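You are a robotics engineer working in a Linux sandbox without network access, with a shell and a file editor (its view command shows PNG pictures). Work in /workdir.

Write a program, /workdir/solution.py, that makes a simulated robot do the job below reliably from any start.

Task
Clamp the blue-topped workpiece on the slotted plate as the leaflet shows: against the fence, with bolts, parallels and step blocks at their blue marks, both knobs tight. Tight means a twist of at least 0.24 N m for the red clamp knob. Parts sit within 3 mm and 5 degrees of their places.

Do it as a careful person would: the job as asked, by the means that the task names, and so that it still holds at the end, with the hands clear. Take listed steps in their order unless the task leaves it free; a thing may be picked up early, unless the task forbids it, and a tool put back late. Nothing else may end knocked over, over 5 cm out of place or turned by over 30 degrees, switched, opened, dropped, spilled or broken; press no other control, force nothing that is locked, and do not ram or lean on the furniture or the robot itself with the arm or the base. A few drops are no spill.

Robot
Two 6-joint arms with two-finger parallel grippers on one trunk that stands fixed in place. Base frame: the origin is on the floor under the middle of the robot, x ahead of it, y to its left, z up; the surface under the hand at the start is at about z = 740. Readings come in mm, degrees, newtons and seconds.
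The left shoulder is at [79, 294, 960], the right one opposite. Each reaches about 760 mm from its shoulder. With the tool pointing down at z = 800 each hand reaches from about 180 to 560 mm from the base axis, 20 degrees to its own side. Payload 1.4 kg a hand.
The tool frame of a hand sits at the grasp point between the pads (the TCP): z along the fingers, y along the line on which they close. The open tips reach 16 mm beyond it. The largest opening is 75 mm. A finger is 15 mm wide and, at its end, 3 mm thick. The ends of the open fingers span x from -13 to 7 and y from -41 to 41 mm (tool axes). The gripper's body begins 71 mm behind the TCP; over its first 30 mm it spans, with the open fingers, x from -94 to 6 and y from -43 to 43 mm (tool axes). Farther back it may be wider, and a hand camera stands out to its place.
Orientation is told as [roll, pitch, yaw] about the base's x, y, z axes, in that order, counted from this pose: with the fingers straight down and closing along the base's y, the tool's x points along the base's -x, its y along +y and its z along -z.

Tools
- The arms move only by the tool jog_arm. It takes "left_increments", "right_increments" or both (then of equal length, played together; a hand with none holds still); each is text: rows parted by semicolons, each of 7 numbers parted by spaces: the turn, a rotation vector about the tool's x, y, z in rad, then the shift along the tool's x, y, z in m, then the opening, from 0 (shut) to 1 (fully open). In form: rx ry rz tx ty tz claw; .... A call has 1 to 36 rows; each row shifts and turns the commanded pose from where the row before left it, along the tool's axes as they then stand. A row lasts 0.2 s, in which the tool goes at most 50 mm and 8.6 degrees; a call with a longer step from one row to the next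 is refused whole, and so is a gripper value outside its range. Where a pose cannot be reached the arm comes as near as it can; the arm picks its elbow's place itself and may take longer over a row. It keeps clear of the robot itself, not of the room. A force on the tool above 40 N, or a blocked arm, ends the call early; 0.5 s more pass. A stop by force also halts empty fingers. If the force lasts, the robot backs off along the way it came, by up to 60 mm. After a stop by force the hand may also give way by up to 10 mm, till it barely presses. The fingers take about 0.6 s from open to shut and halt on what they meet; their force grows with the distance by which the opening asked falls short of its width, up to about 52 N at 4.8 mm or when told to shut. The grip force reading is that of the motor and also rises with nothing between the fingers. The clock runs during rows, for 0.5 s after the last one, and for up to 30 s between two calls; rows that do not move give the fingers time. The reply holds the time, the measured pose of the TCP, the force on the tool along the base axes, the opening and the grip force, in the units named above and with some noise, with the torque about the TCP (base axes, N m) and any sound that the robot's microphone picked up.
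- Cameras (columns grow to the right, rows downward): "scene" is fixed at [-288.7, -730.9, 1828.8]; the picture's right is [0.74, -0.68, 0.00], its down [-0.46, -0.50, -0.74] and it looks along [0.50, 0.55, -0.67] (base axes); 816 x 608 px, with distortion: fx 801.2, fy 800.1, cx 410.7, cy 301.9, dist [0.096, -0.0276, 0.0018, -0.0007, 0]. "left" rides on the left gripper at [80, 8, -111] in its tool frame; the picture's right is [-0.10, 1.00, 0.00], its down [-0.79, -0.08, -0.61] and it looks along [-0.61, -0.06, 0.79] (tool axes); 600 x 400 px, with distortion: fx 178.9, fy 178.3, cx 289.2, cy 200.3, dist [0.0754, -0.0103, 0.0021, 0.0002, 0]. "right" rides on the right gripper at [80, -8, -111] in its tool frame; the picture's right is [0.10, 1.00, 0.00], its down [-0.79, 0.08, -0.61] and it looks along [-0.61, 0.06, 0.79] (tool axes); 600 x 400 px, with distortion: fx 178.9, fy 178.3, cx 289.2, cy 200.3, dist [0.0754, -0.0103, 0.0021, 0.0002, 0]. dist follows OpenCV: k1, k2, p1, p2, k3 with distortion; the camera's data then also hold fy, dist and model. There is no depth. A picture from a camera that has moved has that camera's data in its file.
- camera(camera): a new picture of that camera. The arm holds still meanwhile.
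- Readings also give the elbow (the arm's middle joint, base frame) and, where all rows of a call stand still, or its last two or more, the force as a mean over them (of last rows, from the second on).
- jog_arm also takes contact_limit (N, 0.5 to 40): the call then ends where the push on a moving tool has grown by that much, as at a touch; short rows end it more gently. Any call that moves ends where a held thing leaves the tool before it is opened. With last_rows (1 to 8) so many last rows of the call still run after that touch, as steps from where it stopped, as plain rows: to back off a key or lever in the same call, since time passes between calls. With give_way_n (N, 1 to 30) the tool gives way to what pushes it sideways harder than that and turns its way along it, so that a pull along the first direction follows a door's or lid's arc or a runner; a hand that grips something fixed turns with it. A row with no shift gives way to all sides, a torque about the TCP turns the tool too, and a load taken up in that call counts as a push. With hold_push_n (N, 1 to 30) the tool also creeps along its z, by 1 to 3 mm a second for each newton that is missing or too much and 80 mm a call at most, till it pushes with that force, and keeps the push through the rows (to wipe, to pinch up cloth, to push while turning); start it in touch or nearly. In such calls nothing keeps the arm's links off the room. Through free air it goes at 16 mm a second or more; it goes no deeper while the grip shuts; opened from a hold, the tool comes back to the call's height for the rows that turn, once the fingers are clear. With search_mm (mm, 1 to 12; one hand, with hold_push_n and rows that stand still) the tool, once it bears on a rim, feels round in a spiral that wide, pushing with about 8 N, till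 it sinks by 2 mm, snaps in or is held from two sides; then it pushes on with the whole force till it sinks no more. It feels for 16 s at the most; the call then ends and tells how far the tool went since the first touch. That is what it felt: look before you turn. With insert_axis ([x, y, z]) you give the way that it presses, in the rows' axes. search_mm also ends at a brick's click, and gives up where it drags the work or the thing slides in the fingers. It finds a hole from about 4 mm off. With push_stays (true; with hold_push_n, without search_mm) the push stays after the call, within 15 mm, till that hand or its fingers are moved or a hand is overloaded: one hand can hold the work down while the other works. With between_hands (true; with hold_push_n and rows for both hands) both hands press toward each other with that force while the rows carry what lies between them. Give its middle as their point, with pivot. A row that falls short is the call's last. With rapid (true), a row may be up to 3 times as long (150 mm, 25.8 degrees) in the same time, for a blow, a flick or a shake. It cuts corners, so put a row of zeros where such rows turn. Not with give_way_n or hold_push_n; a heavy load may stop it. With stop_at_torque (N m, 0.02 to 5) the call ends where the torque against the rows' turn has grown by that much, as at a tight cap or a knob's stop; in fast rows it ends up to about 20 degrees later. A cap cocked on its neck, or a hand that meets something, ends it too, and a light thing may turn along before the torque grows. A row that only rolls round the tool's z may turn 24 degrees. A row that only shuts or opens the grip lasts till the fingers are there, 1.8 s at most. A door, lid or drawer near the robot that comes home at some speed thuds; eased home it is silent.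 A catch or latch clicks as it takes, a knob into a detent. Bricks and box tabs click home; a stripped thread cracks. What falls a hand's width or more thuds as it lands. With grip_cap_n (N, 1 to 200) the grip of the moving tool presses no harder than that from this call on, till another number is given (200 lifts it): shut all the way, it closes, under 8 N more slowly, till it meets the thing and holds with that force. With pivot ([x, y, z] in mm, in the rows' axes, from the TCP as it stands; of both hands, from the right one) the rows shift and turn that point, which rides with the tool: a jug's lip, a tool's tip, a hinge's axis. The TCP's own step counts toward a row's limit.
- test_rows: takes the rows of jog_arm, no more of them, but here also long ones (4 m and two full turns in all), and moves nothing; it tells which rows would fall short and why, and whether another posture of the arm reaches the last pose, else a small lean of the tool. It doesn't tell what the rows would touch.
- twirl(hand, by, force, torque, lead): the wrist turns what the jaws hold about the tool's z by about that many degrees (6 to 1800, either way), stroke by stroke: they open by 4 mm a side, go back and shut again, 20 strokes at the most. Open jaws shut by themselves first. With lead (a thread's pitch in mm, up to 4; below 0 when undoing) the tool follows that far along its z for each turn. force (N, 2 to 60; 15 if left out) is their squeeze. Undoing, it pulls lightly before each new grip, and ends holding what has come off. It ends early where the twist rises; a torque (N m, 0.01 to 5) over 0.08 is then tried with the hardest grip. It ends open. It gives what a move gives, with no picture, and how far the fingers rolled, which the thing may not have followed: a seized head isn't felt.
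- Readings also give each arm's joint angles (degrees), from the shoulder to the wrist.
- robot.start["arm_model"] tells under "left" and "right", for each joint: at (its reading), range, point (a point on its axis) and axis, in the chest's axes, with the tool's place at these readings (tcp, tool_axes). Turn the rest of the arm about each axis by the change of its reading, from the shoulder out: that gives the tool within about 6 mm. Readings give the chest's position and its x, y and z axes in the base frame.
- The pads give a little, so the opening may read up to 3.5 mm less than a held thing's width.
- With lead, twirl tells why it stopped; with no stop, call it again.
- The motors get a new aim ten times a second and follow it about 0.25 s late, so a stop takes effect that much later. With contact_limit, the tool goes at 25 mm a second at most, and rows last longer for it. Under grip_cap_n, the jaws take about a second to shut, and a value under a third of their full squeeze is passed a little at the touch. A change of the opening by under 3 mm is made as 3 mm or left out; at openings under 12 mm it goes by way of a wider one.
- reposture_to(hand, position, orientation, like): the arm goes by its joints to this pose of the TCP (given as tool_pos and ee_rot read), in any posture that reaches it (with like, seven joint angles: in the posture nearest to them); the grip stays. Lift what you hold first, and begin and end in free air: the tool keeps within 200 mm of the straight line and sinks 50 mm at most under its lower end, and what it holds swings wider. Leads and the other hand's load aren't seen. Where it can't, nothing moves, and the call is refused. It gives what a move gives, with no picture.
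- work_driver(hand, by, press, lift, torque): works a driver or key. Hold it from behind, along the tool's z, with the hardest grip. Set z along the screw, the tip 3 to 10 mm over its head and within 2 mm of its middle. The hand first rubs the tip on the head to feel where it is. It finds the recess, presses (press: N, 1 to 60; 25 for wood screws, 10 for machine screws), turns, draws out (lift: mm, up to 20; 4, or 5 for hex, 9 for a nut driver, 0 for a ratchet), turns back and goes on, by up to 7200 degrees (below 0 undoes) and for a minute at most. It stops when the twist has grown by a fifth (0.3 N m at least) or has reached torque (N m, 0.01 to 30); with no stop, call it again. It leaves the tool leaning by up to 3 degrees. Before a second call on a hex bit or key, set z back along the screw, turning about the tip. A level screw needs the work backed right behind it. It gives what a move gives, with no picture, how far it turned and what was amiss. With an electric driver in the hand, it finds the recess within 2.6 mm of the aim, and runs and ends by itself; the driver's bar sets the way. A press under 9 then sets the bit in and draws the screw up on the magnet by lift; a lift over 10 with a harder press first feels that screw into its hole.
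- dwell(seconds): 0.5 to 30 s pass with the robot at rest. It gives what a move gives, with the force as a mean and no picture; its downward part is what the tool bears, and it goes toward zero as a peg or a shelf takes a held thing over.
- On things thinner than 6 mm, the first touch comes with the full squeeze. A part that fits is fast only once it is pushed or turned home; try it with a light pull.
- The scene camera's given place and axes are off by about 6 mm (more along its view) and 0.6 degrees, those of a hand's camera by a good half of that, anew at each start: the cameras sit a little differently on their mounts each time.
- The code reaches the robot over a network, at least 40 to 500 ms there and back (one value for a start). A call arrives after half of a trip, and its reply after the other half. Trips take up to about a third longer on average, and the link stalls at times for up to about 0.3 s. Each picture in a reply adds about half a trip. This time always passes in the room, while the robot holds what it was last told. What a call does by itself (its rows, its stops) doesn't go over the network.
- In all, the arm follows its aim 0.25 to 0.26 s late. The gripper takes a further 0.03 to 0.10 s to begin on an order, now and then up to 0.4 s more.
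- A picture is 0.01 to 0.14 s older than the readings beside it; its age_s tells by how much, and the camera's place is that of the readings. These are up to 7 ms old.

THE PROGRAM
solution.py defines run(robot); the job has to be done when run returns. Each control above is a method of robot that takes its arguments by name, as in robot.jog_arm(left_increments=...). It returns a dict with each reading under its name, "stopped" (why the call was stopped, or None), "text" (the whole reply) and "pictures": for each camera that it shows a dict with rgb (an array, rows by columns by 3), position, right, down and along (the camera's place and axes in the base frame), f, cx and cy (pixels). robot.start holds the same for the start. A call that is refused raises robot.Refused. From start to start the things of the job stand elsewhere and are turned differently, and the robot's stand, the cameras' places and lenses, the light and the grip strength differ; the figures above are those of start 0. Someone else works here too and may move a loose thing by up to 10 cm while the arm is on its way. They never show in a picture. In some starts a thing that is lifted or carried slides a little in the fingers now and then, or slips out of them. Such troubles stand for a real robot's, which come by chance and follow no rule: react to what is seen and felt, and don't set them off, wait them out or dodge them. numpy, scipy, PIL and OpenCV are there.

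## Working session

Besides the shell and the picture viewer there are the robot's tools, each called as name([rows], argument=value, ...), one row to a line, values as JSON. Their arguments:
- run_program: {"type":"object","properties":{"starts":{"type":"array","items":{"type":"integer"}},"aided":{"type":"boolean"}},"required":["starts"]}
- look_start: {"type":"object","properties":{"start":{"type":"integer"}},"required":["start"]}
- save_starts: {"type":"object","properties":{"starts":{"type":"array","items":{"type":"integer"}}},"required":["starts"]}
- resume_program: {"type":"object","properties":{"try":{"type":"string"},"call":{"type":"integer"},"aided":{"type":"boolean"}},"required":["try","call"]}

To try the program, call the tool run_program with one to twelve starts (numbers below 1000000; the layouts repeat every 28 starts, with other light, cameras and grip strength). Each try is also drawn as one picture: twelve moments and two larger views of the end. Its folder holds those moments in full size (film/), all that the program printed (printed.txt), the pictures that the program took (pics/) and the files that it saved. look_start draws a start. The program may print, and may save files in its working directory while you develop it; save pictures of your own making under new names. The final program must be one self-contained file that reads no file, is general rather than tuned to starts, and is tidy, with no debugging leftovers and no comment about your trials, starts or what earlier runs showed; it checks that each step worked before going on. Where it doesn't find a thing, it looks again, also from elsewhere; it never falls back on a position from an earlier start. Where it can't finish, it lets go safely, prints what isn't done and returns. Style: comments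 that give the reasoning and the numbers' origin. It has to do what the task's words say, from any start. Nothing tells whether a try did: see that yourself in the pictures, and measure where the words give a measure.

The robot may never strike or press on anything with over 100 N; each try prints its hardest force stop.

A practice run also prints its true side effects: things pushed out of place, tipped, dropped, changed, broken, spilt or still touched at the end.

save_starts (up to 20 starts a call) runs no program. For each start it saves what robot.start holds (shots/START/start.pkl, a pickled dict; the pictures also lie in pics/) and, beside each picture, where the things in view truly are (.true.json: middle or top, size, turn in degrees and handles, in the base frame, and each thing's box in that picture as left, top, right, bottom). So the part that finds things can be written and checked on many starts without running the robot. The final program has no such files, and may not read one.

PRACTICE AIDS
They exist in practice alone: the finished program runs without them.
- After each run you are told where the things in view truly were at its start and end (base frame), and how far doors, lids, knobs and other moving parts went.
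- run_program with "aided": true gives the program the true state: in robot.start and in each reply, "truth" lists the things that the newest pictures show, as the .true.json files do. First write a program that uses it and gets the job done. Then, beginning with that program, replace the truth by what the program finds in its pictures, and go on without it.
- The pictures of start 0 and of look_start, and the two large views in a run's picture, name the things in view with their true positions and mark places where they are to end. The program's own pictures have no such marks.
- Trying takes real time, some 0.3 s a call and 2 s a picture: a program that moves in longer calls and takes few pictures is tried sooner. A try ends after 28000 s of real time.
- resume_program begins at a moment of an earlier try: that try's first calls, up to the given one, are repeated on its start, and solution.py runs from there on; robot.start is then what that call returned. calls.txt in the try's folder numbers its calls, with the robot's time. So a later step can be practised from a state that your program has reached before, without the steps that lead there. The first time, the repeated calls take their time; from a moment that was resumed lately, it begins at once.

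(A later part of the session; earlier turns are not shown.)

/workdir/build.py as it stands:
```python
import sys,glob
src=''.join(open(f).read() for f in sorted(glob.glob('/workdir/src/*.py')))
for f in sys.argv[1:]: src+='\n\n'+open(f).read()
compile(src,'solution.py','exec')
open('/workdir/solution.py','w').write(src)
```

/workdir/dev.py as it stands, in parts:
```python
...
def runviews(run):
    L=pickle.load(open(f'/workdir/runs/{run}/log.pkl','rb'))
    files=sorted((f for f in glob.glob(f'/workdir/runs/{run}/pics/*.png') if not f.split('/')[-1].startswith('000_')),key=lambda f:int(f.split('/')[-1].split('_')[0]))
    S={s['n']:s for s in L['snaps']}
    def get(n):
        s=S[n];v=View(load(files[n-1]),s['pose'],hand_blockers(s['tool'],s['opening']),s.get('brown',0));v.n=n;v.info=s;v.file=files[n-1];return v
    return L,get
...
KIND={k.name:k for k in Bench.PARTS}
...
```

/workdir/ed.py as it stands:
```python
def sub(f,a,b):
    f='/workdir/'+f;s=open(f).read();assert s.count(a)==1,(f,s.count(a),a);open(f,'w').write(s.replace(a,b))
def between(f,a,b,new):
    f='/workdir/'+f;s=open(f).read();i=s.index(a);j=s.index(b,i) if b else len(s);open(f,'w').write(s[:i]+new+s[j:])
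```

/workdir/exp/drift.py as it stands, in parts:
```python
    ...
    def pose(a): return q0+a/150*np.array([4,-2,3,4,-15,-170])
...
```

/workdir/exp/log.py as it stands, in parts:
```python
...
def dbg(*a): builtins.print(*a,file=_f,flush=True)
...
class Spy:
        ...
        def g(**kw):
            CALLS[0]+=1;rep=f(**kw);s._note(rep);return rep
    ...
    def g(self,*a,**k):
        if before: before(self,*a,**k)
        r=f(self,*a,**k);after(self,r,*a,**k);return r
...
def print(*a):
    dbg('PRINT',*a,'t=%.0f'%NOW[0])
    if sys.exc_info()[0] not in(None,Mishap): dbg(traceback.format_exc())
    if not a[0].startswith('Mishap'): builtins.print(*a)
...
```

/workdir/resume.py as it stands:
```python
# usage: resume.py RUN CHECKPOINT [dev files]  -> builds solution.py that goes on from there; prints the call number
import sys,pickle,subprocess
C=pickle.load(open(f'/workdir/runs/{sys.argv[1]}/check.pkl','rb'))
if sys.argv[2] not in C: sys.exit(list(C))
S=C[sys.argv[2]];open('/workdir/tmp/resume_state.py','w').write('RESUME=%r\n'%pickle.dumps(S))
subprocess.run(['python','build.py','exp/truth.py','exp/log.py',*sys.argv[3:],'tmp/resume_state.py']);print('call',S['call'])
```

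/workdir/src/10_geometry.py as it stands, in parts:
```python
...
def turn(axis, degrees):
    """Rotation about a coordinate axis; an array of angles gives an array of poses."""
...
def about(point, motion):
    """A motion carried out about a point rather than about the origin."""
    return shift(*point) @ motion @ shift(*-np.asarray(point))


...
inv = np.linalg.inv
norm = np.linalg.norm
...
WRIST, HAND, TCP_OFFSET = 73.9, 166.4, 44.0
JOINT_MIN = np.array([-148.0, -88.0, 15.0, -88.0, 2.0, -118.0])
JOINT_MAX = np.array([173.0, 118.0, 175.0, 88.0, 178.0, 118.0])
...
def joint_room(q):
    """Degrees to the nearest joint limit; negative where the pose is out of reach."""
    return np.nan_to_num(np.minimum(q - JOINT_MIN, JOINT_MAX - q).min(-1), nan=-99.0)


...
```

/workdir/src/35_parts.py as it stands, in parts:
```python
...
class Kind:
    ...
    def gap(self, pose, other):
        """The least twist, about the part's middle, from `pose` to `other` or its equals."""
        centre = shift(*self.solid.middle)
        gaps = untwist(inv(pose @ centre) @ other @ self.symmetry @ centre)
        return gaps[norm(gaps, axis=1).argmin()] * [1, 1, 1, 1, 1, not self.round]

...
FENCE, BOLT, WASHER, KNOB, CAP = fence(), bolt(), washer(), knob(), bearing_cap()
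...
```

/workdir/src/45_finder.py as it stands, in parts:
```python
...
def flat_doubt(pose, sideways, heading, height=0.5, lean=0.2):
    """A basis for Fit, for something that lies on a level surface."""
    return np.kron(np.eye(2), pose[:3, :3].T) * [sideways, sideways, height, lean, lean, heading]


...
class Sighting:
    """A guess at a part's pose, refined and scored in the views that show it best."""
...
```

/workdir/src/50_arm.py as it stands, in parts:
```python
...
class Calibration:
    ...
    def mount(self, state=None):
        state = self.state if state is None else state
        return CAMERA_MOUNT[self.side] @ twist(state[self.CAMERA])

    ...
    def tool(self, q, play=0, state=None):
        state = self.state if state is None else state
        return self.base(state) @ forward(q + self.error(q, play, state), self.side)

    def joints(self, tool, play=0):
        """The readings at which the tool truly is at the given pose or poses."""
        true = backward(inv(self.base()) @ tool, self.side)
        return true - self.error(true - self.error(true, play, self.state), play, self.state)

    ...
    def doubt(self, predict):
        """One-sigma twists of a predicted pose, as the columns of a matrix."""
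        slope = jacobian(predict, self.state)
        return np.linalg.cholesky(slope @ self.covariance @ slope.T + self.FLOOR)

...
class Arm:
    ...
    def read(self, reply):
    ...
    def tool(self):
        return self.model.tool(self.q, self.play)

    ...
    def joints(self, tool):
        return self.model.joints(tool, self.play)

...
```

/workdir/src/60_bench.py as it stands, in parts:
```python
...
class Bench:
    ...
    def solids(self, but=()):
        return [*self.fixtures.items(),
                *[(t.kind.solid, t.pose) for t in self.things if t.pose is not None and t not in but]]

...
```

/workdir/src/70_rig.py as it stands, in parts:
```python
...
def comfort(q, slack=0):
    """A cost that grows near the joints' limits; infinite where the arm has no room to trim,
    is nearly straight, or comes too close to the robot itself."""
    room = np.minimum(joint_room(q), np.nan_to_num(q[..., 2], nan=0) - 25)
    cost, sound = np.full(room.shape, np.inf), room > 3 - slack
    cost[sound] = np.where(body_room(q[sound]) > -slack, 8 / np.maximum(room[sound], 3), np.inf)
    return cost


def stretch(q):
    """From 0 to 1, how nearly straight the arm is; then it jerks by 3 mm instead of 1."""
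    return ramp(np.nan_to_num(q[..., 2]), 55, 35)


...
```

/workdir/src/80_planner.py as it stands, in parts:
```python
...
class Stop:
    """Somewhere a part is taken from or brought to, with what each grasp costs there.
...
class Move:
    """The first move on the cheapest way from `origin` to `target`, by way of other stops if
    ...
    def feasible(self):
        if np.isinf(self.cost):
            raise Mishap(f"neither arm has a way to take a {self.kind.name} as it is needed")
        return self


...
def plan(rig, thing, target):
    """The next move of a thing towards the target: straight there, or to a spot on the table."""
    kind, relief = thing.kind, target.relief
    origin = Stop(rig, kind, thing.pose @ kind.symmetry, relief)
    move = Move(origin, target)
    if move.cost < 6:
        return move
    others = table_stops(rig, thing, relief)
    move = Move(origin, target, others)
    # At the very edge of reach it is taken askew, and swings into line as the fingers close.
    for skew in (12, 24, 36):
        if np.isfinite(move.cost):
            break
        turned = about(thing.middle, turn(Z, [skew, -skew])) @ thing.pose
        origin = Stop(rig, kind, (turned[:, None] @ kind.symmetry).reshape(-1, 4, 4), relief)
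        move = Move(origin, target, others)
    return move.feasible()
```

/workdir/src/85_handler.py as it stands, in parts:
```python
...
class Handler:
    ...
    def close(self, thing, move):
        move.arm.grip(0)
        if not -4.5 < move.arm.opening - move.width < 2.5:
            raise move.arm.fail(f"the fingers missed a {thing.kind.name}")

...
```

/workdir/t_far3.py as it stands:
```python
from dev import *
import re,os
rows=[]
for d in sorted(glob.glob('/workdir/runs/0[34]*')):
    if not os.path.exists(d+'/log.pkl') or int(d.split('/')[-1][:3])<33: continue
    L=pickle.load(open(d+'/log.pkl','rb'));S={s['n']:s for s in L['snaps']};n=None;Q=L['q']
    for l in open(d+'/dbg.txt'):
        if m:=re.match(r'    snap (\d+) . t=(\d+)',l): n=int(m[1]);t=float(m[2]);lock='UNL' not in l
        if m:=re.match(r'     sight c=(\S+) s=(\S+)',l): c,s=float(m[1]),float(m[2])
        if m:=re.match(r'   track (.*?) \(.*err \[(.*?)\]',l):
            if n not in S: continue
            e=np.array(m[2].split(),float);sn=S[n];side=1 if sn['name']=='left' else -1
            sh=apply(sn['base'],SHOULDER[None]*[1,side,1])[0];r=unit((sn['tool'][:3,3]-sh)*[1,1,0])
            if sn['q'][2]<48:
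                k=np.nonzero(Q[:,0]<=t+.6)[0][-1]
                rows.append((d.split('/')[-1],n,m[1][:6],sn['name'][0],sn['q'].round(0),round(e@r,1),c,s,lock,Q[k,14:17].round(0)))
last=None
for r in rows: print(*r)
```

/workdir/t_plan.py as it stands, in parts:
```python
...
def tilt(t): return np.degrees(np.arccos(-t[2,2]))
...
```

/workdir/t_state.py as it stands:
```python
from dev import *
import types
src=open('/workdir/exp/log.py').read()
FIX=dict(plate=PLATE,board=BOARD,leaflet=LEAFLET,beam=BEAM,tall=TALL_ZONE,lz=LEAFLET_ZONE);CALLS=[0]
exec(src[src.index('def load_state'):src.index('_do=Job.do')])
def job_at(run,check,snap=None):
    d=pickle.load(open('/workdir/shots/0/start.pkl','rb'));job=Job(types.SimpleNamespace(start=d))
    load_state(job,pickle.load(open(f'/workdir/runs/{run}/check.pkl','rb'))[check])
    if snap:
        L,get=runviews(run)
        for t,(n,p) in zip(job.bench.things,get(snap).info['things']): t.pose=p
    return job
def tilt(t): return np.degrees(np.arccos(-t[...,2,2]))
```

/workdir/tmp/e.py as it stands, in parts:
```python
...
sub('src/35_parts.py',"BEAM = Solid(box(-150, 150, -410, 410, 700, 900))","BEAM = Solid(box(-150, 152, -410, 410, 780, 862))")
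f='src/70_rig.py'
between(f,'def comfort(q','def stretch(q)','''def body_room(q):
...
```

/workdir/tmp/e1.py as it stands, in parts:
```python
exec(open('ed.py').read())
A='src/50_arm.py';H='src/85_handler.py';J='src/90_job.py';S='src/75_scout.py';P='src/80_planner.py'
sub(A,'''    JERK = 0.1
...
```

```bash
cd /workdir && export OMP_NUM_THREADS=1; sed -i 's/if sn\[.q.\]\[2\]<48:/qt=backward(inv(sn["base"])@sn["tool"],side)\n            if min(qt[2],sn["q"][2])<33 or qt[3]>80:/; s/sn\[.q.\].round(0),round(e@r,1)/"read",sn["q"][2:4].round(0),"true",qt[2:4].round(1),"err",round(e@r,1)/' t_far3.py; python t_far3.py | cut -c1-150
```

```text
035_start36 47 bolt r read [31. 60.] true [31.3 58.2] err -0.3 0.61 0.77 True [-6. -7.  0.]
039_start59 252 knob l read [75. 81.] true [75.8 80.2] err -2.8 0.6 0.4 True [ 1.  0. -2.]
039_start65 214 step b l read [33. 17.] true [32.2 22.2] err 1.8 0.41 0.33 False [-19.  -4.   0.]
039_start65 215 step b l read [29. 15.] true [28.9 20.6] err 2.6 0.4 0.32 False [-13.  -4.   1.]
039_start65 221 step b l read [29. 15.] true [28.2 20.5] err 4.9 0.37 0.41 False [10.  2. -1.]
039_start65 224 step b l read [31. 19.] true [30.2 24.6] err 3.8 0.47 0.33 False [-12.  -4.   1.]
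039_start65 225 step b l read [27. 16.] true [26.6 21.7] err 7.3 0.44 0.33 False [-10.  -2.   2.]
039_start65 231 step b l read [31. 14.] true [30.2 19.5] err 1.9 0.41 0.32 False [-9. -2.  1.]
039_start68 347 step b r read [33. 40.] true [33.3 39.2] err -0.2 0.85 0.84 False [1. 1. 2.]
039_start74 191 strap l read [28. 83.] true [28.  79.3] err 6.2 0.62 0.56 False [-7.  2. -0.]
039_start74 192 strap l read [27. 79.] true [27.1 75. ] err 7.6 0.58 0.65 False [-0.  1.  1.]
041_start103 165 step b l read [30. 57.] true [30.4 56.2] err 0.9 0.77 0.77 True [-4. -0. -2.]
041_start103 166 step b l read [32. 54.] true [33.  53.3] err 0.8 0.77 0.81 True [ 1. -1.  0.]
041_start103 252 strap l read [31. 82.] true [32.  80.9] err -0.2 0.35 0.47 True [-8. -0.  0.]
041_start87 380 knob l read [76. 82.] true [77.  80.9] err 5.6 0.5 0.23 True [-0. -0. -2.]
041_start93 169 step b l read [31. 14.] true [30.2 18.8] err 1.1 0.43 0.34 False [-4. -2.  1.]
042_start121 154 step b l read [31. 18.] true [29.8 22.8] err 6.7 0.55 0.62 False [-12.  -4.   1.]
042_start121 166 step b l read [26. 21.] true [25.5 26.7] err 3.8 0.22 0.21 False [-15.  -3.   3.]
042_start121 167 step b l read [28. 16.] true [27.6 20.9] err 0.1 0.21 0.2 False [ 0. -1.  2.]
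042_start121 173 step b l read [32. 13.] true [31.6 17.8] err 7.4 0.83 0.7 False [-18.   2.   1.]
042_start130 180 strap l read [24. 85.] true [23.9 81.1] err 8.5 0.59 0.41 False [-1.  2.  1.]
042_start130 181 strap l read [28. 78.] true [27.2 74.7] err 7.7 0.46 0.37 False [-2.  1.  0.]
042_start131 187 step b l read [32. 56.] true [33.  55.1] err 0.7 0.77 0.82 True [ 0. -1. -0.]
042_start131 222 strap l read [34. 81.] true [34.2 80. ] err -0.1 0.51 0.49 True [-2. -0. -0.]
042_start132 148 step b l read [49. 76.] true [49.2 80. ] err 0.1 0.53 0.49 True [-1.  0. -2.]
042_start93 185 step b l read [33. 13.] true [32.7 18.4] err -2.0 0.43 0.34 False [-11.  -3.   2.]
```

```bash
cd /workdir && export OMP_NUM_THREADS=1; cat t_plan.py; cat exp/truth.py; grep -h "pick strap" runs/042_start130/dbg.txt runs/039_start74/dbg.txt | cut -c1-200; grep -h "pick step" runs/042_start131/dbg.txt | cut -c1-200
```

```text
from dev import *
import types
exec(open('/workdir/exp/truth.py').read())
ORG=pickle.load(open('/workdir/tmp/origins.pkl','rb'));ORG.update({1:(450,90),2:(450,40),4:(400,90),15:(450,-10),17:(450,-10),18:(450,-110),25:(500,-60)})
def fake(s):
    d=pickle.load(open(f'shots/{s}/start.pkl','rb'));rig=Rig(types.SimpleNamespace(start=d))
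    th={}
    for c in('scene','left','right'):
        for t in json.load(open(f'shots/{s}/pics/000_{c}.true.json'))['things']: th[t['name'],tuple(t['centre'])]=t
    o=np.array([*ORG[s],740-TABLE]);b=rig.bench
    for a in rig.arms: a.model.state[:3]=Calibration.ROUGH_PLATE[:3,3]-o
    b.things=[t for t in true_things(th.values(),o) if t.middle[1]<400]
    for t in b.things:
        if t.tilt>170: t.pose=shift(*t.middle)@turn(X,180)@shift(*-t.kind.solid.middle)
        elif t.tilt: t.pose=shift(*t.middle)@t.pose@inv(shift(*t.pose[:3,3]))@inv(t.pose)@shift(*t.pose[:3,3])@np.eye(4) if 0 else shift(*t.middle)@(shift(*-t.pose[:3,3])@t.pose)@turn(X,t.tilt)@shift(*-t.kind.solid.middle)
    B=[t for t in b.things if t.kind is BOLT]
    b.fixtures[BOARD]=shift(*(B[0].pose[:3,3]+B[1].pose[:3,3])/2)@(shift(*-B[0].pose[:3,3])@B[0].pose)@turn(Z,90)@shift(-110,0,-8)
    b.fixtures[LEAFLET]=shift(213,0,TABLE);b.zones={};b.fixtures[BEAM]=rig.arms[0].model.base()
    return rig
def tilt(t): return np.degrees(np.arccos(-t[2,2]))
def head(t): return np.degrees(np.arctan2(-t[0,1],t[1,1]))
if __name__=='__main__':
    G=[(BOLT,shift(0,43,SLOT_FLOOR)@turn(Z,90)),(BOLT,shift(0,-43,SLOT_FLOOR)@turn(Z,90)),(FENCE,shift(32,0,-10)@turn(Z,90))]
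    G+=[(PARALLEL,shift(-11.5,20*s,0)@turn(Z,90)) for s in(-1,1)]+[(WORKPIECE,shift(0,0,16)@turn(Z,90))]
    for k,y,z in((BLOCK,78.3,0),(STRAP,54.3,36),(WASHER,43,46),(KNOB,43,64)): G+=[(k,shift(0,y*s,z)@turn(Z,90*s)) for s in(-1,1)]
    for s in map(int,sys.argv[1:]):
        rig=fake(s);out=[];t0=time.time()
        for k,g in G:
            T=[t for t in rig.bench.things if t.kind is k and t.goal is None]
            if not T: continue
            t=T[0];t.goal=g;txt=k.name[:4]
            for n in range(4):
                moves=[shift(y=d) for d in np.linspace(-118-g[1,3],0,4)[:-1]] if k is BOLT else [g@turn(Z,-45)@inv(g),g@turn(Z,-90)@inv(g)] if k is KNOB else []
                target=Stop(rig,k,g@k.symmetry,rig.bench.relief([t]),moves,15 if k is KNOB else 40)
                try: m=plan(rig,t,target)
                except Mishap as e: txt+=' FAIL';break
                txt+=' %s%.1f[w%.0f %.0f>%.0f]'%(m.arm.name[0],m.cost,m.width,tilt(m.start@inv(m.hold)),tilt(m.end@inv(m.hold)))
                t.pose=m.end
                if m.target is target: break
            t.pose=g;out.append(txt)
        print(s,'%.0fs'%(time.time()-t0),' | '.join(out),flush=True)
NAMES={'blue-topped workpiece':WORKPIECE,'short parallel':PARALLEL,'tall step block':BLOCK,'strap clamp':STRAP,'stop fence':FENCE,'slot bolt':BOLT,'thick washer':WASHER,'red clamp knob':KNOB}
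def plate_origin(base):
    o=inv(base)[:3,3];return np.array([round(o[0]/50)*50,round((o[1]-40)/50)*50+40,740-TABLE])
def true_things(truth,origin):
    out=[]
    for t in truth:
        if t['name'] in NAMES:
            k=NAMES[t['name']];th=Thing(k,shift(*(np.array(t['centre'])-origin))@turn(Z,t['yaw'])@shift(*-k.solid.middle));th.tilt=t.get('tilt',0);out.append(th)
    return out
 pick strap left cost 5.7 w 24 tilt 8 q [ 29.  75.  37.  72.  97. -88.] hold [  2.   0.  21.   0. 173.   0.] to (-125.0 50.0 -30.0 yaw -150.0 tilt 0.0)
 pick strap right cost 1.5 w 24 tilt 0 q [40. 44. 97. 41. 88. 10.] hold [  -2.   -0.   17. -180.   -0.   -0.] to (0.0 -55.0 36.0 yaw -90.0 tilt 0.0)
 pick strap left cost 3.7 w 24 tilt 22 q [ 15.  48.  89.  48. 112.  90.] hold [ -0.  -0.  21. 177.   0. -35.] to (0.0 55.0 36.0 yaw 90.0 tilt 0.0)
 pick strap left cost 4.8 w 24 tilt 0 q [ 26.  74.  39.  72.  90. -91.] hold [  -4.    0.   17.   -0. -180.   -0.] to (-125.0 120.0 -30.0 yaw -120.0 tilt 0.0)
 pick strap right cost 1.4 w 24 tilt 0 q [ 49.  53.  79.  49.  88. -11.] hold [  -2.   -0.   17. -180.   -0.   -0.] to (0.0 -54.7 36.0 yaw -90.0 tilt 0.0)
 pick strap left cost 3.8 w 24 tilt 23 q [ 15.  48.  88.  48. 113.  90.] hold [ -0.  -0.  21. 177.   0. -35.] to (0.0 55.0 36.0 yaw 90.0 tilt 0.0)
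 pick step block left cost 7.1 w 25 tilt 45 q [ 13.  75.  38.  47.  46. -62.] hold [   9.    0.   25.   -0. -135.   -0.] to (0.0 -78.2 0.0 yaw -90.0 tilt 0.0)
 pick step block left cost 10.9 w 27 tilt 60 q [ -7.  79.  39.  18.  42. -37.] hold [ 19.  -9.  34. -91. -91.  52.] to (0.0 78.2 0.0 yaw 90.0 tilt 0.0)
```

```bash
cd /workdir && cat src/35_parts.py | sed -n 1,275p
```

```text
# ---------------------------------------------------------------- colours
# Pictures are compared with the table's brown: `red` and `blue` are the logarithms of these
# channels over the green one, `light` is that of green, and all three are zero on the table.
# Each paint tells from 0 to 1 how well a colour fits; the ramps lie between the measured
# colours of table and parts.

def log_colour(rgb):
    r, g, b = np.moveaxis(np.log(rgb + 4), -1, 0)
    return np.stack([r - g, b - g, g], -1)


def ramp(value, low, high):
    return ((value - low) / (high - low)).clip(0, 1)


def grey(red, blue, light):
    return ramp(blue - red, 0.12, 0.3) * ramp(blue, 0.7, 0.45) * ramp(red, -0.5, -0.38)


def black(red, blue, light):
    shade = ramp(light, -0.7, -1.0) * ramp(red, 0.3, 0.15) * ramp(red, -0.5, -0.38)
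    return np.maximum(grey(red, blue, light) * ramp(light, 0.3, -0.1), shade)


def steel(red, blue, light):
    return grey(red, blue, light) * ramp(light, -0.25, 0.05)


def bright_steel(red, blue, light):
    return steel(red, blue, light) * ramp(blue - red, 0.24, 0.36)


def blue_or_steel(red, blue, light):
    return np.maximum(ramp(blue, 0.35, 0.6), 0.7 * steel(red, blue, light))


def knob_red(red, blue, light):
    return ramp(red, 0.2, 0.45)


def fence_green(red, blue, light):
    return ramp(red, -0.3, -0.42) * ramp(blue, 0.4, 0.25)


def not_table(red, blue, light):
    return ramp(np.hypot(red, blue) + ramp(abs(light), 0.8, 1.2), 0.14, 0.24)


# ---------------------------------------------------------------- the parts
# A part's frame has its origin in the middle of its foot and z up, as it is built in.
# All sizes were measured in close pictures.

def turns(count):
    return turn(Z, np.arange(count) * 360 / count)


class Pinch:
    """Two opposite faces: `frame` lies midway with y across them, `faces` are (x0, x1, z0, z1)."""

    def __init__(self, frame, width, *faces):
        self.frame, self.width, self.faces = frame, width, np.array(faces, float)


class Kind:
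    """What all parts of one sort share.

    `symmetry` lists the poses that leave it the same and `rests` its other stable attitudes.
    `painted` are the pieces that show in its `paint`; bare steel mirrors the table in its
    sides, so where none are given only the face that lies uppermost counts. `shiny` are bright
    pieces that tell its ends apart. `faces`, if given, are the only directions from which it
    shows enough edges to be measured. From its `leans` it rights itself when it is let go.
    """

    def __init__(self, name, solid, paint, painted, symmetry, rests, pinches, shiny=(), faces=None,
                 leans=()):
        self.name, self.solid, self.paint, self.painted = name, solid, paint, painted
        self.symmetry, self.pinches, self.shiny, self.faces = symmetry, pinches, shiny, faces
        self.round = len(symmetry) >= 8  # its turn about its own axis does not matter
        self.skin = solid.skin(4)
        self.rests = [self.set_down(rest) for rest in [np.eye(4)] + rests]
        self.leans = [self.set_down(lean) for lean in leans]

    def set_down(self, attitude):
        """The attitude with its lowest point at z = 0 and its middle over the origin."""
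        x, y, _ = apply(attitude, self.solid.middle[None])[0]
        return shift(-x, -y, -self.solid.lowest(attitude)) @ attitude

    def levelled(self, pose):
        """The pose turned about its middle into the nearest stable attitude, and by what angle."""
        ups = (np.array(self.rests)[:, None] @ self.symmetry)[..., Z, :3].reshape(-1, 3)
        up = ups[(ups @ pose[Z, :3]).argmax()]
        angle = np.degrees(np.arccos(min(up @ pose[Z, :3], 1)))
        tilt = twist(np.r_[0, 0, 0, angle * unit(np.cross(up, pose[Z, :3]))])
        return pose @ about(self.solid.middle, tilt), angle

    def patch(self, pose):
        if self.painted:
            return self.painted
        height = apply(pose, self.solid.corners)[:, 2]
        return [self.solid.corners[height > np.median(height)]]

    def middle(self, pose):
        return (pose @ np.r_[self.solid.middle, 1])[..., :3]

    def gap(self, pose, other):
        """The least twist, about the part's middle, from `pose` to `other` or its equals."""
        centre = shift(*self.solid.middle)
        gaps = untwist(inv(pose @ centre) @ other @ self.symmetry @ centre)
        return gaps[norm(gaps, axis=1).argmin()] * [1, 1, 1, 1, 1, not self.round]

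    def matches(self, pose, others):
        """How many of the other poses are much the same as `pose`."""
        return sum(norm(self.gap(pose, other)) < 8 for other in others)


class Thing:
    def __init__(self, kind, pose=None):
        self.kind, self.pose = kind, pose  # no pose: it is not found, or it is in a hand
        self.goal = None  # where it is to be built in, once that is settled
        self.last_known = None  # its pose when it was last seen clearly or handled
        self.not_at = []  # the poses at which it has been missed

    @property
    def middle(self):
        return self.kind.middle(self.pose)

    def near_goal(self):
        return (self.pose is not None and self.goal is not None
                and norm((self.middle - self.kind.middle(self.goal))[:2]) < 15)

    def error(self):
        """How far it is off its goal, in mm or in twice as many degrees."""
        gap = self.kind.gap(self.pose, self.goal)
        return max(norm(gap[:3]), norm(gap[3:]) / 2)

    def nearly_placed(self):
        """Whether it stands on the right support, the right way round, and just needs shifting."""
        return self.near_goal() and self.error() < 8 and abs(self.middle - self.kind.middle(self.goal))[Z] < 2.5

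    def overlaps(self, other):
        """Whether another part, as it was sighted, would reach well into this one."""
        depth = self.kind.solid.distance(apply(inv(self.pose) @ other.pose, other.kind.skin))
        return (depth < -2).mean() > 0.04 or norm(self.middle - other.middle) < 9


ACROSS_X, ACROSS_Y, ACROSS_Z = turn(Z, 90), np.eye(4), turn(X, 90)
WHITE = np.array([0.33, 0.33, 0.33])


def workpiece():
    marks = Marks().add(circle(1, 20, sides=4) @ [[29.2, 24.2, 0], [-29.2, 24.2, 0], [0, 0, 1]],
                        (-0.5, -0.5, 1), closed=True)
    for line in ([(-27, 0, 20), (27, 0, 20)], [(0, -22, 20), (0, 22, 20)]):
        marks.add(line, (0.5, 0.5, 0), stroke=True)
    return Kind("workpiece", Solid(box(-30, 30, -25, 25, 0, 20), marks=marks), blue_or_steel, None,
                turns(2), [turn(X, 90), turn(Y, 90), turn(X, 180)],
                [Pinch(ACROSS_Y, 50, (-30, 30, 0, 20)), Pinch(ACROSS_X, 60, (-25, 25, 0, 20)),
                 Pinch(shift(z=10) @ ACROSS_Z, 20, (-30, 30, -25, 25))])


def parallel():
    over = shift(z=16) @ turn(X, 180)
    return Kind("parallel", Solid(box(-5, 5, -35, 35, 0, 16)), steel, None,
                np.vstack([turns(2), turns(2) @ over]), [turn(Y, 90)],
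                [Pinch(ACROSS_X, 10, (-35, 35, 0, 16)), Pinch(ACROSS_Y, 70, (-5, 5, 0, 16)),
                 Pinch(shift(z=8) @ ACROSS_Z, 16, (-5, 5, -35, 35))], leans=[turn(Y, 18)])


def step_block():
    steps = [(9 * i - 22.5, 22.5, 9 * i, 9 * i + 9) for i in range(5)]
    slabs = [box(x0, x1, -12.5, 12.5, z0, z1) for x0, x1, z0, z1 in steps]
    lengthwise = [Pinch(shift((x0 + x1) / 2) @ ACROSS_X, x1 - x0, (-12.5, 12.5, z0, z1))
                  for x0, x1, z0, z1 in steps[2:]]
    return Kind("step block", Solid(*slabs), black, slabs, turns(1),
                [turn(X, 90), turn(X, -90), turn(Y, -135)], [Pinch(ACROSS_Y, 25, *steps), *lengthwise],
                faces=unit(np.array([(-1, 0, 1), (0, 1, 0), (0, -1, 0)])),
                leans=[turn(X, 20), turn(X, -20), turn(Y, -45)])


def strap():
    nose = np.vstack([box(-35, -21, -12, 12, 0, 5), box(-27, -21, -12, 12, 10, 10)])
    pieces = [nose, box(5, 35, -12, 12, 0, 10), box(-21, 5, 4.75, 12, 0, 10),
              box(-21, 5, -12, -4.75, 0, 10)]
    return Kind("strap", Solid(*pieces), black, pieces, turns(1),
                [turn(X, 180), turn(X, 90), turn(X, -90), turn(Y, 90)],
                [Pinch(ACROSS_Y, 24, (-30, 35, 0, 10)), Pinch(ACROSS_X, 70, (-12, 12, 0, 5)),
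                 Pinch(shift(z=5) @ ACROSS_Z, 10, (5, 35, -12, 12))])


def fence():
    body = box(-28, 28, -7, 7, 10, 38)
    pins = [np.vstack([circle(2.6, 0, x, sides=12), rod(3.9, 1.5, 10, x, sides=12)])
            for x in (-PIN_Y, PIN_Y)]
    return Kind("fence", Solid(body, *pins), fence_green, [body], turns(2),
                [turn(X, 90), turn(Y, 90), turn(X, 180)],
                [Pinch(ACROSS_Y, 14, (-28, 28, 10, 38)), Pinch(ACROSS_X, 56, (-7, 7, 10, 38))], pins)


def bolt():
    head = box(-11, 11, -8.5, 8.5, 0, 5.5)
    shank = np.vstack([rod(4, 5.5, 77, sides=12), circle(3, 78, sides=12)])
    thread = Marks(1.5).add(circle(4.1, 48, sides=12), WHITE, closed=True)
    return Kind("bolt", Solid(head, shank, marks=thread), black, [head, rod(4, 5.5, 48)], turns(2),
                [turn(X, 93.6), turn(Y, 95.6)],
                [Pinch(frame, 8, (-3, 3, 15, 72)) for frame in turns(8)[:4]], [rod(4, 48, 78)])


def washer():
    hole = Marks(1.5).add(circle(4.5, 4), closed=True).add(circle(4.5, 0), closed=True)
    over = shift(z=4) @ turn(X, 180)
    return Kind("washer", Solid(rod(11, 0, 4, sides=24), marks=hole), bright_steel, None,
                np.vstack([turns(24), turns(24) @ over]), [], [Pinch(ACROSS_Y, 22, (-4, 4, 0, 4))])


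def knob():
    half = np.array([(16, 0.6), (15.1, 2.2), (12.9, 5.35)])
    outline = np.vstack([half * signs for signs in grid([1, -1], [1, -1])])
    pair = np.vstack([np.c_[outline * scale, np.full(len(outline), z)]
                      for scale, z in ((1, 8), (1, 18.5), (0.91, 20))])
    lobes = list(apply(turns(8)[:4], pair))
    marks = Marks(1.5).add(circle(7, 20), (0, 0.5, 0.5), closed=True)
    marks.add(circle(4, 20), -WHITE, closed=True).add(circle(4, 0), WHITE, closed=True)
    flat = turn(Z, 22.5)
    return Kind("knob", Solid(*lobes, rod(9, 0, 8), marks=marks), knob_red, lobes, turns(8),
                [turn(X, 180), turn(X, 90) @ flat, turn(X, 49) @ flat],
                [Pinch(flat, 29.8, (-6, 6, 8, 18.5)), Pinch(ACROSS_Y, 31.5, (-5, 5, 8, 18.5))])


def bearing_cap():
    """Another job's part, which is easily taken for the fence."""
    body, holes = box(-28, 28, -8.5, 8.5, 0, 12), Marks(1.5)
    for x in (-20, 20):
        holes.add(circle(3, 12, x, sides=12), -WHITE, closed=True)
    return Kind("bearing cap", Solid(body, marks=holes), fence_green, [body], turns(2), [], [])


WORKPIECE, PARALLEL, BLOCK, STRAP = workpiece(), parallel(), step_block(), strap()
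FENCE, BOLT, WASHER, KNOB, CAP = fence(), bolt(), washer(), knob(), bearing_cap()
# Turned thus onto its back, a step block looks just as it does standing.
ON_BACK = about(np.array([0, 0, 22.5]), turn(Y, 45) @ turn(X, 180) @ turn(Y, -45))


# ---------------------------------------------------------------- fixtures

def kit_board():
    """The wooden board with sockets for the bolts, sleeves, and pegs for the washers."""
    pieces = [box(-150, 150, -62, 62, 0, 8)]
    for side in (1, -1):
        for wall in (box(-13.3, -9.3, -16, 16, 8, 20), box(-9.3, 9.3, -16, -12, 8, 20)):
            pieces += list(apply(shift(110, 34 * side) @ turns(2), wall))
        pieces += [rod(8.5, 8, 20, 35, 18 * side, 8), rod(7, 8, 17, -40, 34 * side, 8)]
    return Solid(*pieces)


def slotted_plate():
    half = [box(-70, 70, RIM_Y, 142, SLOT_FLOOR, 0), box(RIM_X, 70, -RIM_Y, RIM_Y, SLOT_FLOOR, 0),
            box(SLOT_HALF, RIM_X, -LAND_END, LAND_END, SLOT_FLOOR, 0),
            box(-17, 17, 142, 172, TABLE, -10)]  # the last is the tab that holds it to the table
    return Solid(box(-70, 70, -142, 142, TABLE, SLOT_FLOOR),
                 *[piece for original in half for piece in apply(turns(2), original)])


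BOARD = kit_board()
BOARD_PLACES = {BOLT: [shift(110, y, 8) @ turn(Z, 90) for y in (34, -34)],
                WASHER: [shift(-40, y, 17) for y in (34, -34)]}
# The leaflet leans back by 30 degrees on a wedge; it is given 6 mm to spare.
LEAFLET = Solid(np.vstack([box(-6, 175, -224, 224, 0, 0), box(150, 175, -224, 224, 275, 275)]))
# Until the bench is surveyed, the hands keep out of the room in which the leaflet may stand,
# and above the bolts, which are the tallest parts.
LEAFLET_ZONE = Solid(LEAFLET.corners * [1, 1.3, 1] + [175, -20, TABLE])
TALL_ZONE = Solid(box(TABLE_FRONT, 330, TABLE_RIGHT, TABLE_LEFT, TABLE, TABLE + 86))
BEAM = Solid(box(-150, 165, -445, 445, 778, 863))  # it carries the arms; base frame
PLATE = slotted_plate()
```

```bash
cd /workdir && export OMP_NUM_THREADS=1; python - <<'E'
from ed import *
sub('src/10_geometry.py','''JOINT_MIN = np.array([-148.0, -88.0, 15.0, -88.0, 2.0, -118.0])''','''# The elbow's range goes down to 15 degrees, but from about 32 on the hand follows no farther.
JOINT_MIN = np.array([-148.0, -88.0, 29.0, -88.0, 2.0, -118.0])''')
sub('src/70_rig.py','''    """A cost that grows near the joints' limits; infinite where the arm has no room to trim,
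    is nearly straight, or comes too close to the robot itself."""
    room = np.minimum(joint_room(q), np.nan_to_num(q[..., 2], nan=0) - 25)
''','''    """A cost that grows near the joints' limits; infinite where the arm has no room to trim or
    comes too close to the robot itself."""
    room = joint_room(q)
''')
between('src/80_planner.py','''    # At the very edge of reach it is taken askew''','''    return move.feasible()''','''    # At the very edge of reach it is taken askew, and swings into line as the fingers close.
    for skew in (12, 24, 36):
        if np.isfinite(move.cost) and stretch(move.arm.joints(move.start @ inv(move.hold))) < 0.6:
            break
        turned = about(thing.middle, turn(Z, [skew, -skew])) @ thing.pose
        origin = Stop(rig, kind, (turned[:, None] @ kind.symmetry).reshape(-1, 4, 4), relief, toll=skew / 12)
        move = min(move, Move(origin, target, others), key=lambda move: move.cost)
''')
E
sed -n '/^def plan/,$p' src/80_planner.py
python - <<'E'
s=open('t_plan.py').read()
s=s.replace("""txt+=' %s%.1f[w%.0f %.0f>%.0f]'%(m.arm.name[0],m.cost,m.width,tilt(m.start@inv(m.hold)),tilt(m.end@inv(m.hold)))""","""e=[m.arm.joints(p@inv(m.hold))[2] for p in (m.start,m.end)];sk=norm(k.gap(t.pose,m.start)[3:]);show|=min(e)<44 or sk>3 or m.cost>9
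                txt+=' %s%.1f[w%.0f %.0f>%.0f e%.0f>%.0f%s]'%(m.arm.name[0],m.cost,m.width,tilt(m.start@inv(m.hold)),tilt(m.end@inv(m.hold)),*e,' SKEW%.0f'%sk if sk>3 else '')""")
s=s.replace("txt=k.name[:4]","txt=k.name[:4];show=False").replace("txt+=' FAIL';break","txt+=' FAIL';show=True;break").replace("t.pose=g;out.append(txt)","t.pose=g;out+=[txt]*int(show)")
s=s.replace("else [g@turn(Z,-45)@inv(g),g@turn(Z,-90)@inv(g)] if k is KNOB else []","else []")
open('t_plan.py','w').write(s)
E
(python t_plan.py 0 1 2 3 4 5 6 7 8 9 10 11 12 13 > tmp/p1.txt 2>&1 &  python t_plan.py 14 15 16 17 18 19 20 21 22 23 24 25 26 27 > tmp/p2.txt 2>&1; wait); cat tmp/p1.txt tmp/p2.txt
```

```text
def plan(rig, thing, target):
    """The next move of a thing towards the target: straight there, or to a spot on the table."""
    kind, relief = thing.kind, target.relief
    origin = Stop(rig, kind, thing.pose @ kind.symmetry, relief)
    move = Move(origin, target)
    if move.cost < 6:
        return move
    others = table_stops(rig, thing, relief)
    move = Move(origin, target, others)
    # At the very edge of reach it is taken askew, and swings into line as the fingers close.
    for skew in (12, 24, 36):
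        if np.isfinite(move.cost) and stretch(move.arm.joints(move.start @ inv(move.hold))) < 0.6:
            break
        turned = about(thing.middle, turn(Z, [skew, -skew])) @ thing.pose
        origin = Stop(rig, kind, (turned[:, None] @ kind.symmetry).reshape(-1, 4, 4), relief, toll=skew / 12)
        move = min(move, Move(origin, target, others), key=lambda move: move.cost)
    return move.feasible()
0 9s 
1 9s 
2 5s 
3 10s step l7.7[w25 30>30 e40>83] r1.5[w25 15>15 e94>61] | knob l11.2[w30 53>38 e107>72] l5.0[w30 15>26 e128>126] r2.6[w30 42>8 e93>89]
4 7s 
5 5s knob r4.6[w30 15>15 e113>44]
6 6s stra l10.0[w70 45>45 e70>67] r3.2[w24 23>23 e98>49]
7 5s 
8 5s 
9 4s step l9.3[w18 60>60 e53>132 SKEW24] | knob l5.5[w30 22>22 e42>79]
10 8s 
11 5s 
12 8s 
13 6s 
14 8s 
15 6s 
16 6s knob r4.5[w30 6>15 e113>44]
17 5s step l6.5[w9 38>38 e43>62] | stra l3.5[w24 0>0 e42>56]
18 3s 
19 15s fenc r9.4[w56 0>0 e65>110] r7.4[w56 38>52 e89>124] r1.9[w14 15>15 e84>56] | step l5.1[w27 38>38 e67>68 SKEW12] | step l9.8[w27 60>60 e43>135 SKEW12]
20 5s 
21 5s 
22 5s 
23 8s knob l9.6[w30 53>38 e72>108] l4.9[w30 22>19 e103>121] r2.6[w30 42>8 e108>85]
24 9s knob l11.4[w30 53>38 e111>72] l5.0[w30 15>26 e128>126] r2.6[w30 42>8 e93>89]
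25 11s fenc r13.8[w56 48>38 e49>75] l8.2[w56 52>38 e124>99] r2.6[w56 23>23 e54>61] | step r7.5[w27 52>52 e44>128]
26 10s knob l11.7[w30 8>8 e66>123] l9.7[w30 53>38 e147>120] l5.1[w30 15>26 e115>66] r2.6[w30 42>8 e81>88]
27 4s 
```

```bash
cd /workdir && export OMP_NUM_THREADS=1; for r in 042_start93 041_start93 039_start65; do echo $r; awk '/STEP step block 1/{f=1} /DONE step block 1/{f=0} f' runs/$r/dbg.txt | grep -E "pick|grip 0|PRINT|settle|track" | cut -c1-170 | head -24; done; python resume.py 042_start121 "step block1" exp/truth.py exp/log.py
```

```text
042_start93
 pick step block left cost 11.1 w 27 tilt 60 q [-12.  80.  37.   9.  48. -25.] hold [ 19.  -9.  34. -91. -91.  52.] to (0.0 78.2 0.0 yaw 90.0 tilt 0.0)
   track step block (259.0 286.1 -30.1 yaw 55.4 tilt 0.1) moved [ 4.8 -0.7 -0.1  0.   0.   1.1] err [-1.   5.   0.4] yaw 0
   track step block (257.5 287.8 -30.4 yaw 56.6 tilt 0.1) moved [ 0.6  2.2 -0.3  0.  -0.   1.2] err [-2.5  6.8  0.1] yaw 2
     settle 5 [-0.08 -1.1  -3.12  0.33 -0.48  0.67] ()
     settle 2 [ 1.22 -0.38  1.58  0.17 -0.17 -0.25] ()
     grip 0.0 -> 17.1
PRINT Mishap: the fingers missed a step block. t=1141
 pick step block left cost 12.8 w 27 tilt 60 q [-12.  77.  43.   4.  50. -23.] hold [ 19.  -9.  34. -91. -91.  52.] to (0.0 78.2 0.0 yaw 90.0 tilt 0.0)
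   track step block (254.9 283.0 -30.1 yaw 56.5 tilt 0.0) moved [ 2.8  0.9 -0.  -0.   0.   0.2] err [-3.1  4.   0.4] yaw 1
   track step block (253.4 284.6 -30.4 yaw 57.7 tilt 0.0) moved [ 0.4  2.2 -0.3 -0.  -0.   1.1] err [-4.6  5.5  0.1] yaw 2
     settle 3 [-0.77 -0.3  -1.55  0.   -0.76  0.63] ()
     settle 3 [ 0.1  -0.52 -1.54  0.23  0.41  0.17] ()
     grip 0.0 -> 17.4
PRINT Mishap: the fingers missed a step block. t=1177
 pick step block left cost 14.7 w 27 tilt 60 q [-10.  80.  36.   6.  52. -21.] hold [ 25.  -9.  27. -91. -91.  52.] to (0.0 78.2 0.0 yaw 90.0 tilt 0.0)
   track step block (258.1 280.4 -30.1 yaw 57.7 tilt 0.0) moved [ 0.5  2.2 -0.1 -0.   0.  -0.5] err [0.1 4.4 0.4] yaw 1
   track step block (255.9 282.2 -30.5 yaw 58.0 tilt 0.0) moved [ 0.3  2.9 -0.4 -0.   0.   0.2] err [-2.1  6.2 -0. ] yaw 1
     settle 2 [ -8.1   -2.37 -25.4   -0.03   1.55   0.25] ()
     settle 1 [ 1.49 -0.99  1.98  0.33 -0.23  0.09] ()
     grip 0.0 -> 26.6
     settle 1 [-0.63  0.33 -0.7   0.09  0.36 -0.03] ()
     settle 4 [-1.06  0.78 -1.93  0.42  2.51  0.06] ()
     settle 3 [ 1.73 -1.52  2.34 -0.27  1.72  0.09] ()
     settle 2 [-0.54  0.27 -1.03 -0.55 -0.48 -0.12] ()
041_start93
 pick step block left cost 11.1 w 27 tilt 60 q [-12.  80.  37.   9.  49. -25.] hold [ 19.  -9.  34. -91. -91.  52.] to (0.0 78.2 0.0 yaw 90.0 tilt 0.0)
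   track step block (259.9 285.1 -30.0 yaw 55.0 tilt 0.1) moved [ 4.3 -2.1 -0.  -0.   0.   0.3] err [-0.   4.1  0.5] yaw 0
   track step block (260.6 287.8 -30.3 yaw 55.6 tilt 0.1) moved [ 2.6  1.  -0.2  0.  -0.   0.5] err [0.6 6.8 0.2] yaw 1
     settle 3 [ 1.01 -0.04  2.54 -0.33 -0.79 -0.18] ()
     settle 2 [ -2.1    0.39 -11.96  -0.05   0.05   0.01] ()
     grip 0.0 -> 0.0
PRINT Mishap: the fingers missed a step block. t=1070
 pick step block left cost 9.0 w 18 tilt 60 q [ -9.  71.  55.  -6.  60. -14.] hold [ 27. -13.  36. -91. -91.  52.] to (0.0 78.2 0.0 yaw 90.0 tilt 0.0)
   track step block (253.4 271.6 -30.2 yaw 66.6 tilt 0.0) moved [ 0.   2.8 -0.2 -0.   0.   0.4] err [-3.6  2.6  0.3] yaw -0
   track step block (251.5 273.1 -30.5 yaw 66.9 tilt 0.0) moved [ 0.6  2.3 -0.4 -0.  -0.   0.3] err [-5.4  4.1 -0. ] yaw -0
     settle 5 [ 1.27 -0.1   3.26  0.09 -0.7   0.22] ()
     settle 2 [ 1.15 -0.54  0.44  0.05  0.02  0.08] ()
     grip 0.0 -> 17.4
     settle 4 [-0.34  0.38 -0.17 -0.69  0.41  0.46] ()
     settle 1 [ 0.44  0.61  0.67 -0.59 -0.67  0.38] ()
     settle 1 [-0.41  0.53 -0.6  -0.62 -0.49  0.32] ()
     settle 1 [ 0.72 -0.46  1.69  0.06 -0.2  -0.08] ()
     settle 1 [ 0.65 -0.34  0.   -0.15 -0.57  0.18] ()
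     settle 0 [ 0.61 -0.07  0.   -0.17 -0.59  0.27] ()
     settle 2 [-0.16 -0.47  0.01 -0.29  0.53  0.38] ()
     settle 0 [-0.46 -0.66  0.04 -0.36  0.53  0.41] ()
     settle 2 [ 1.04 -0.4   1.37 -0.32 -1.52 -0.01] ()
     settle 2 [-0.26 -0.48  0.06 -0.16 -1.05  0.22] ()
     settle 2 [-0.87  0.85 -1.72  1.83  0.03 -0.44] ()
039_start65
 pick step block left cost 11.5 w 27 tilt 60 q [-12.  81.  34.  10.  48. -25.] hold [ 19.  -9.  34. -91. -91.  52.] to (0.0 78.2 0.0 yaw 90.0 tilt 0.0)
   track step block (261.4 286.3 -30.1 yaw 54.5 tilt 0.0) moved [ 4.1 -0.6 -0.1 -0.   0.  -0. ] err [1.4 5.3 0.4] yaw -0
   track step block (262.1 288.2 -30.2 yaw 54.5 tilt 0.1) moved [ 1.9  0.5 -0.  -0.   0.  -0. ] err [2.1 7.2 0.3] yaw -1
     settle 2 [ -2.36  -0.19 -17.97  -0.57   1.19   0.15] ()
PRINT Mishap: the left arm was stopped (stopped in row 12 (left hand): the force on the tool passed its limit at 40 N (the readings are from after the stop); the commande
 pick step block left cost 13.4 w 27 tilt 60 q [-12.  81.  35.  10.  48. -25.] hold [ 19.  -9.  34. -91. -91.  52.] to (0.0 78.2 0.0 yaw 90.0 tilt 0.0)
   track step block (261.3 286.2 -30.1 yaw 55.1 tilt 0.1) moved [ 4.2 -0.6 -0.1 -0.  -0.   0.6] err [1.3 5.2 0.4] yaw 0
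   track step block (264.6 287.2 -30.0 yaw 54.6 tilt 0.1) moved [ 2.7 -2.1  0.2 -0.   0.  -0.6] err [4.5 6.2 0.5] yaw -0
     settle 2 [ 1.39 -0.45 -1.94 -0.34  0.56 -0.57] ()
PRINT Mishap: the left arm was stopped (stopped in row 1 (left hand): the force on the tool passed its limit at 40 N (the readings are from after the stop); the commanded
 pick step block left cost 16.1 w 27 tilt 60 q [-12.  82.  33.  11.  48. -25.] hold [ 19.  -9.  34. -91. -91.  52.] to (0.0 78.2 0.0 yaw 90.0 tilt 0.0)
   track step block (263.5 286.0 -30.0 yaw 54.9 tilt 0.1) moved [ 5.2 -2.9 -0.  -0.   0.   0.9] err [3.5 5.  0.5] yaw -0
   track step block (266.8 288.3 -30.3 yaw 55.9 tilt 0.1) moved [ 3.8 -1.3 -0.3  0.   0.   1. ] err [6.8 7.3 0.2] yaw 1
PRINT Mishap: the left arm was stopped (stopped in row 2 (left hand): the force on the tool passed its limit at 40 N (the readings are from after the stop); the commanded
 pick step block left cost 16.8 w 27 tilt 60 q [-12.  80.  36.   9.  48. -25.] hold [ 19.  -9.  34. -91. -91.  52.] to (0.0 78.2 0.0 yaw 90.0 tilt 0.0)
   track step block (261.4 286.3 -30.1 yaw 55.3 tilt 0.1) moved [ 4.3 -1.8 -0.1 -0.  -0.   0.5] err [1.4 5.3 0.4] yaw 0
   track step block (261.4 287.9 -30.3 yaw 55.8 tilt 0.1) moved [ 1.3  1.  -0.2 -0.   0.   0.5] err [1.4 6.9 0.2] yaw 1
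     settle 1 [-0.64  1.22  0.57  0.01 -0.19  0.47] ()
     settle 5 [-0.18 -0.77 -4.98 -0.07 -0.1   0.08] ()
     grip 0.0 -> 17.3
PRINT Mishap: the fingers missed a step block. t=1156
 pick step block left cost 15.2 w 27 tilt 60 q [-11.  78.  42.   4.  51. -22.] hold [ 19.  -9.  34. -91. -91.  52.] to (0.0 78.2 0.0 yaw 90.0 tilt 0.0)
   track step block (257.8 281.9 -30.2 yaw 57.8 tilt 0.0) moved [ 2.5  1.6 -0.2 -0.  -0.   0.8] err [-0.2  4.9  0.3] yaw 1
   track step block (255.9 282.6 -30.5 yaw 58.0 tilt 0.0) moved [-0.4  2.  -0.3 -0.   0.   0.2] err [-2.1  5.6 -0. ] yaw 1
call 553
```

```bash
cd /workdir && export OMP_NUM_THREADS=1; cat > t_far4.py <<'E'
from t_state import *
import re
for run in sys.argv[1:]:
    L,get=runviews(run);S={s['n']:s for s in L['snaps']};step=None;n=None;pre=0
    for l in open(f'runs/{run}/dbg.txt'):
        if m:=re.match(r'STEP (.*) (-?\d)',l): step=m[1]+m[2]
        if m:=re.match(r'    snap (\d+) ',l): n=int(m[1]);lock='UNL' not in l
        if l.startswith(' pick'): pre=2
        if (m:=re.match(r'   track (.*?) \(',l)) and pre:
            pre-=1
            if lock: continue
            v=get(n);s=v.info;kind=KIND[m[1]];job=job_at(run,step,n);arm=job.rig.arms[s['name']=='right']
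            thing=min((t for t in job.bench.things if t.kind is kind and t.pose is not None),key=lambda t:norm(t.middle-s['tool'][:3,3]));pose=thing.pose
            m=arm.model
            D=m.doubt(lambda st: inv(m.tool(s['q'],s['play'],st)@m.mount(st))@pose);dz=norm((pose[:3,:3]@D[:3])[2])
            out=[]
            for B in (flat_doubt(pose,2,2,.3),flat_doubt(pose,2,2,1.5*dz)):
                T=Sighting([v],kind,pose,B,job.bench.solids([thing]));out.append(T)
            d=out[1].middle-out[0].middle
            if abs(d).max()>1.2: print(run,n,kind.name,'dz %.1f'%dz,' '.join('c %.2f s %.2f'%(T.contrast,T.fit.support) for T in out),(out[0].middle-thing.middle).round(1),(out[1].middle-thing.middle).round(1))
            else: print(end='.')
E
python t_far4.py 042_start93 042_start130 042_start131 042_start128 042_start96 042_start137 042_start138 042_start132 039_start65
```

```text
..042_start93 43 bolt dz 1.0 c 0.86 s 0.55 c 0.84 s 0.54 [4.6 0.  0.1] [ 3.1 -0.2  1.4]
.042_start93 184 step block dz 1.2 c 0.50 s 0.31 c 0.55 s 0.51 [ 3.4  3.5 -0.1] [ 7.4  0.8 -2.7]
042_start93 185 step block dz 1.2 c 0.43 s 0.34 c 0.48 s 0.52 [-1.5  1.7 -0.3] [ 5.3 -2.7 -3.3]
042_start93 188 step block dz 1.2 c 0.49 s 0.32 c 0.55 s 0.48 [ 0.8  2.8 -0. ] [ 5.4  0.3 -3. ]
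042_start93 189 step block dz 1.2 c 0.41 s 0.32 c 0.46 s 0.52 [-1.6  1.6 -0.3] [ 5.3 -2.7 -3.4]
042_start93 192 step block dz 1.2 c 0.50 s 0.31 c 0.56 s 0.50 [-1.6  1.6 -0.1] [ 2.3 -0.4 -2.8]
042_start93 193 step block dz 1.2 c 0.40 s 0.30 c 0.43 s 0.64 [-2.2  1.8 -0.4] [ 3.5 -1.6 -2.7]
..................042_start130 181 strap dz 0.8 c 0.46 s 0.37 c 0.46 s 0.41 [-0.9 -0.3  0. ] [-1.4 -1.1  1.4]
.....................................042_start96 89 parallel dz 1.0 c 0.70 s 0.83 c 0.75 s 0.85 [-2.  -0.2 -0.2] [-0.5  0.2 -0.9]
............042_start137 67 fence dz 0.9 c 0.15 s 0.47 c 0.08 s 0.77 [ 1.1  0.5 -0.1] [-0.1  1.1 -3.9]
.......................042_start132 58 fence dz 0.6 c 0.78 s 0.38 c 0.80 s 0.53 [-0.1 -0.4 -0.1] [-0.5 -1.1 -1.5]
042_start132 59 fence dz 0.6 c 0.78 s 0.37 c 0.80 s 0.57 [ 0.1  0.  -0.2] [-0.2 -0.8 -1.8]
......039_start65 50 bolt dz 1.1 c 0.86 s 0.49 c 0.84 s 0.49 [0.6 0.1 0.1] [-0.8 -0.1  1.4]
..039_start65 214 step block dz 1.2 c 0.41 s 0.33 c 0.50 s 0.47 [ 2.8  3.  -0.1] [ 8.2 -0.4  1.7]
039_start65 215 step block dz 1.2 c 0.40 s 0.32 c 0.43 s 0.55 [ 0.7  1.9 -0. ] [ 6.8 -1.9 -2.3]
039_start65 220 step block dz 1.2 c 0.55 s 0.32 c 0.58 s 0.49 [ 2.9  3.  -0.1] [ 5.7  0.5 -2.2]
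039_start65 221 step block dz 1.2 c 0.37 s 0.41 c 0.39 s 0.55 [3.2 1.  0.2] [ 7.8 -1.5 -1.1]
039_start65 224 step block dz 1.2 c 0.47 s 0.33 c 0.50 s 0.49 [ 5.5  2.5 -0. ] [ 8.6  0.5 -1.7]
039_start65 225 step block dz 1.2 c 0.44 s 0.33 c 0.46 s 0.56 [ 3.3  2.3 -0.3] [ 7.8 -1.2 -2.3]
039_start65 230 step block dz 1.2 c 0.53 s 0.35 c 0.56 s 0.46 [ 4.   2.4 -0.1] [ 6.3 -0.  -1.8]
039_start65 231 step block dz 1.2 c 0.41 s 0.32 c 0.44 s 0.47 [-0.   1.7 -0.2] [ 6.  -2.3 -2.8]
039_start65 234 step block dz 1.2 c 0.52 s 0.32 c 0.55 s 0.46 [ 0.   3.  -0.2] [ 3.   0.4 -2.3]
039_start65 235 step block dz 1.2 c 0.42 s 0.34 c 0.45 s 0.53 [-1.9  0.7 -0.3] [ 3.1 -2.3 -2.2]
......
```

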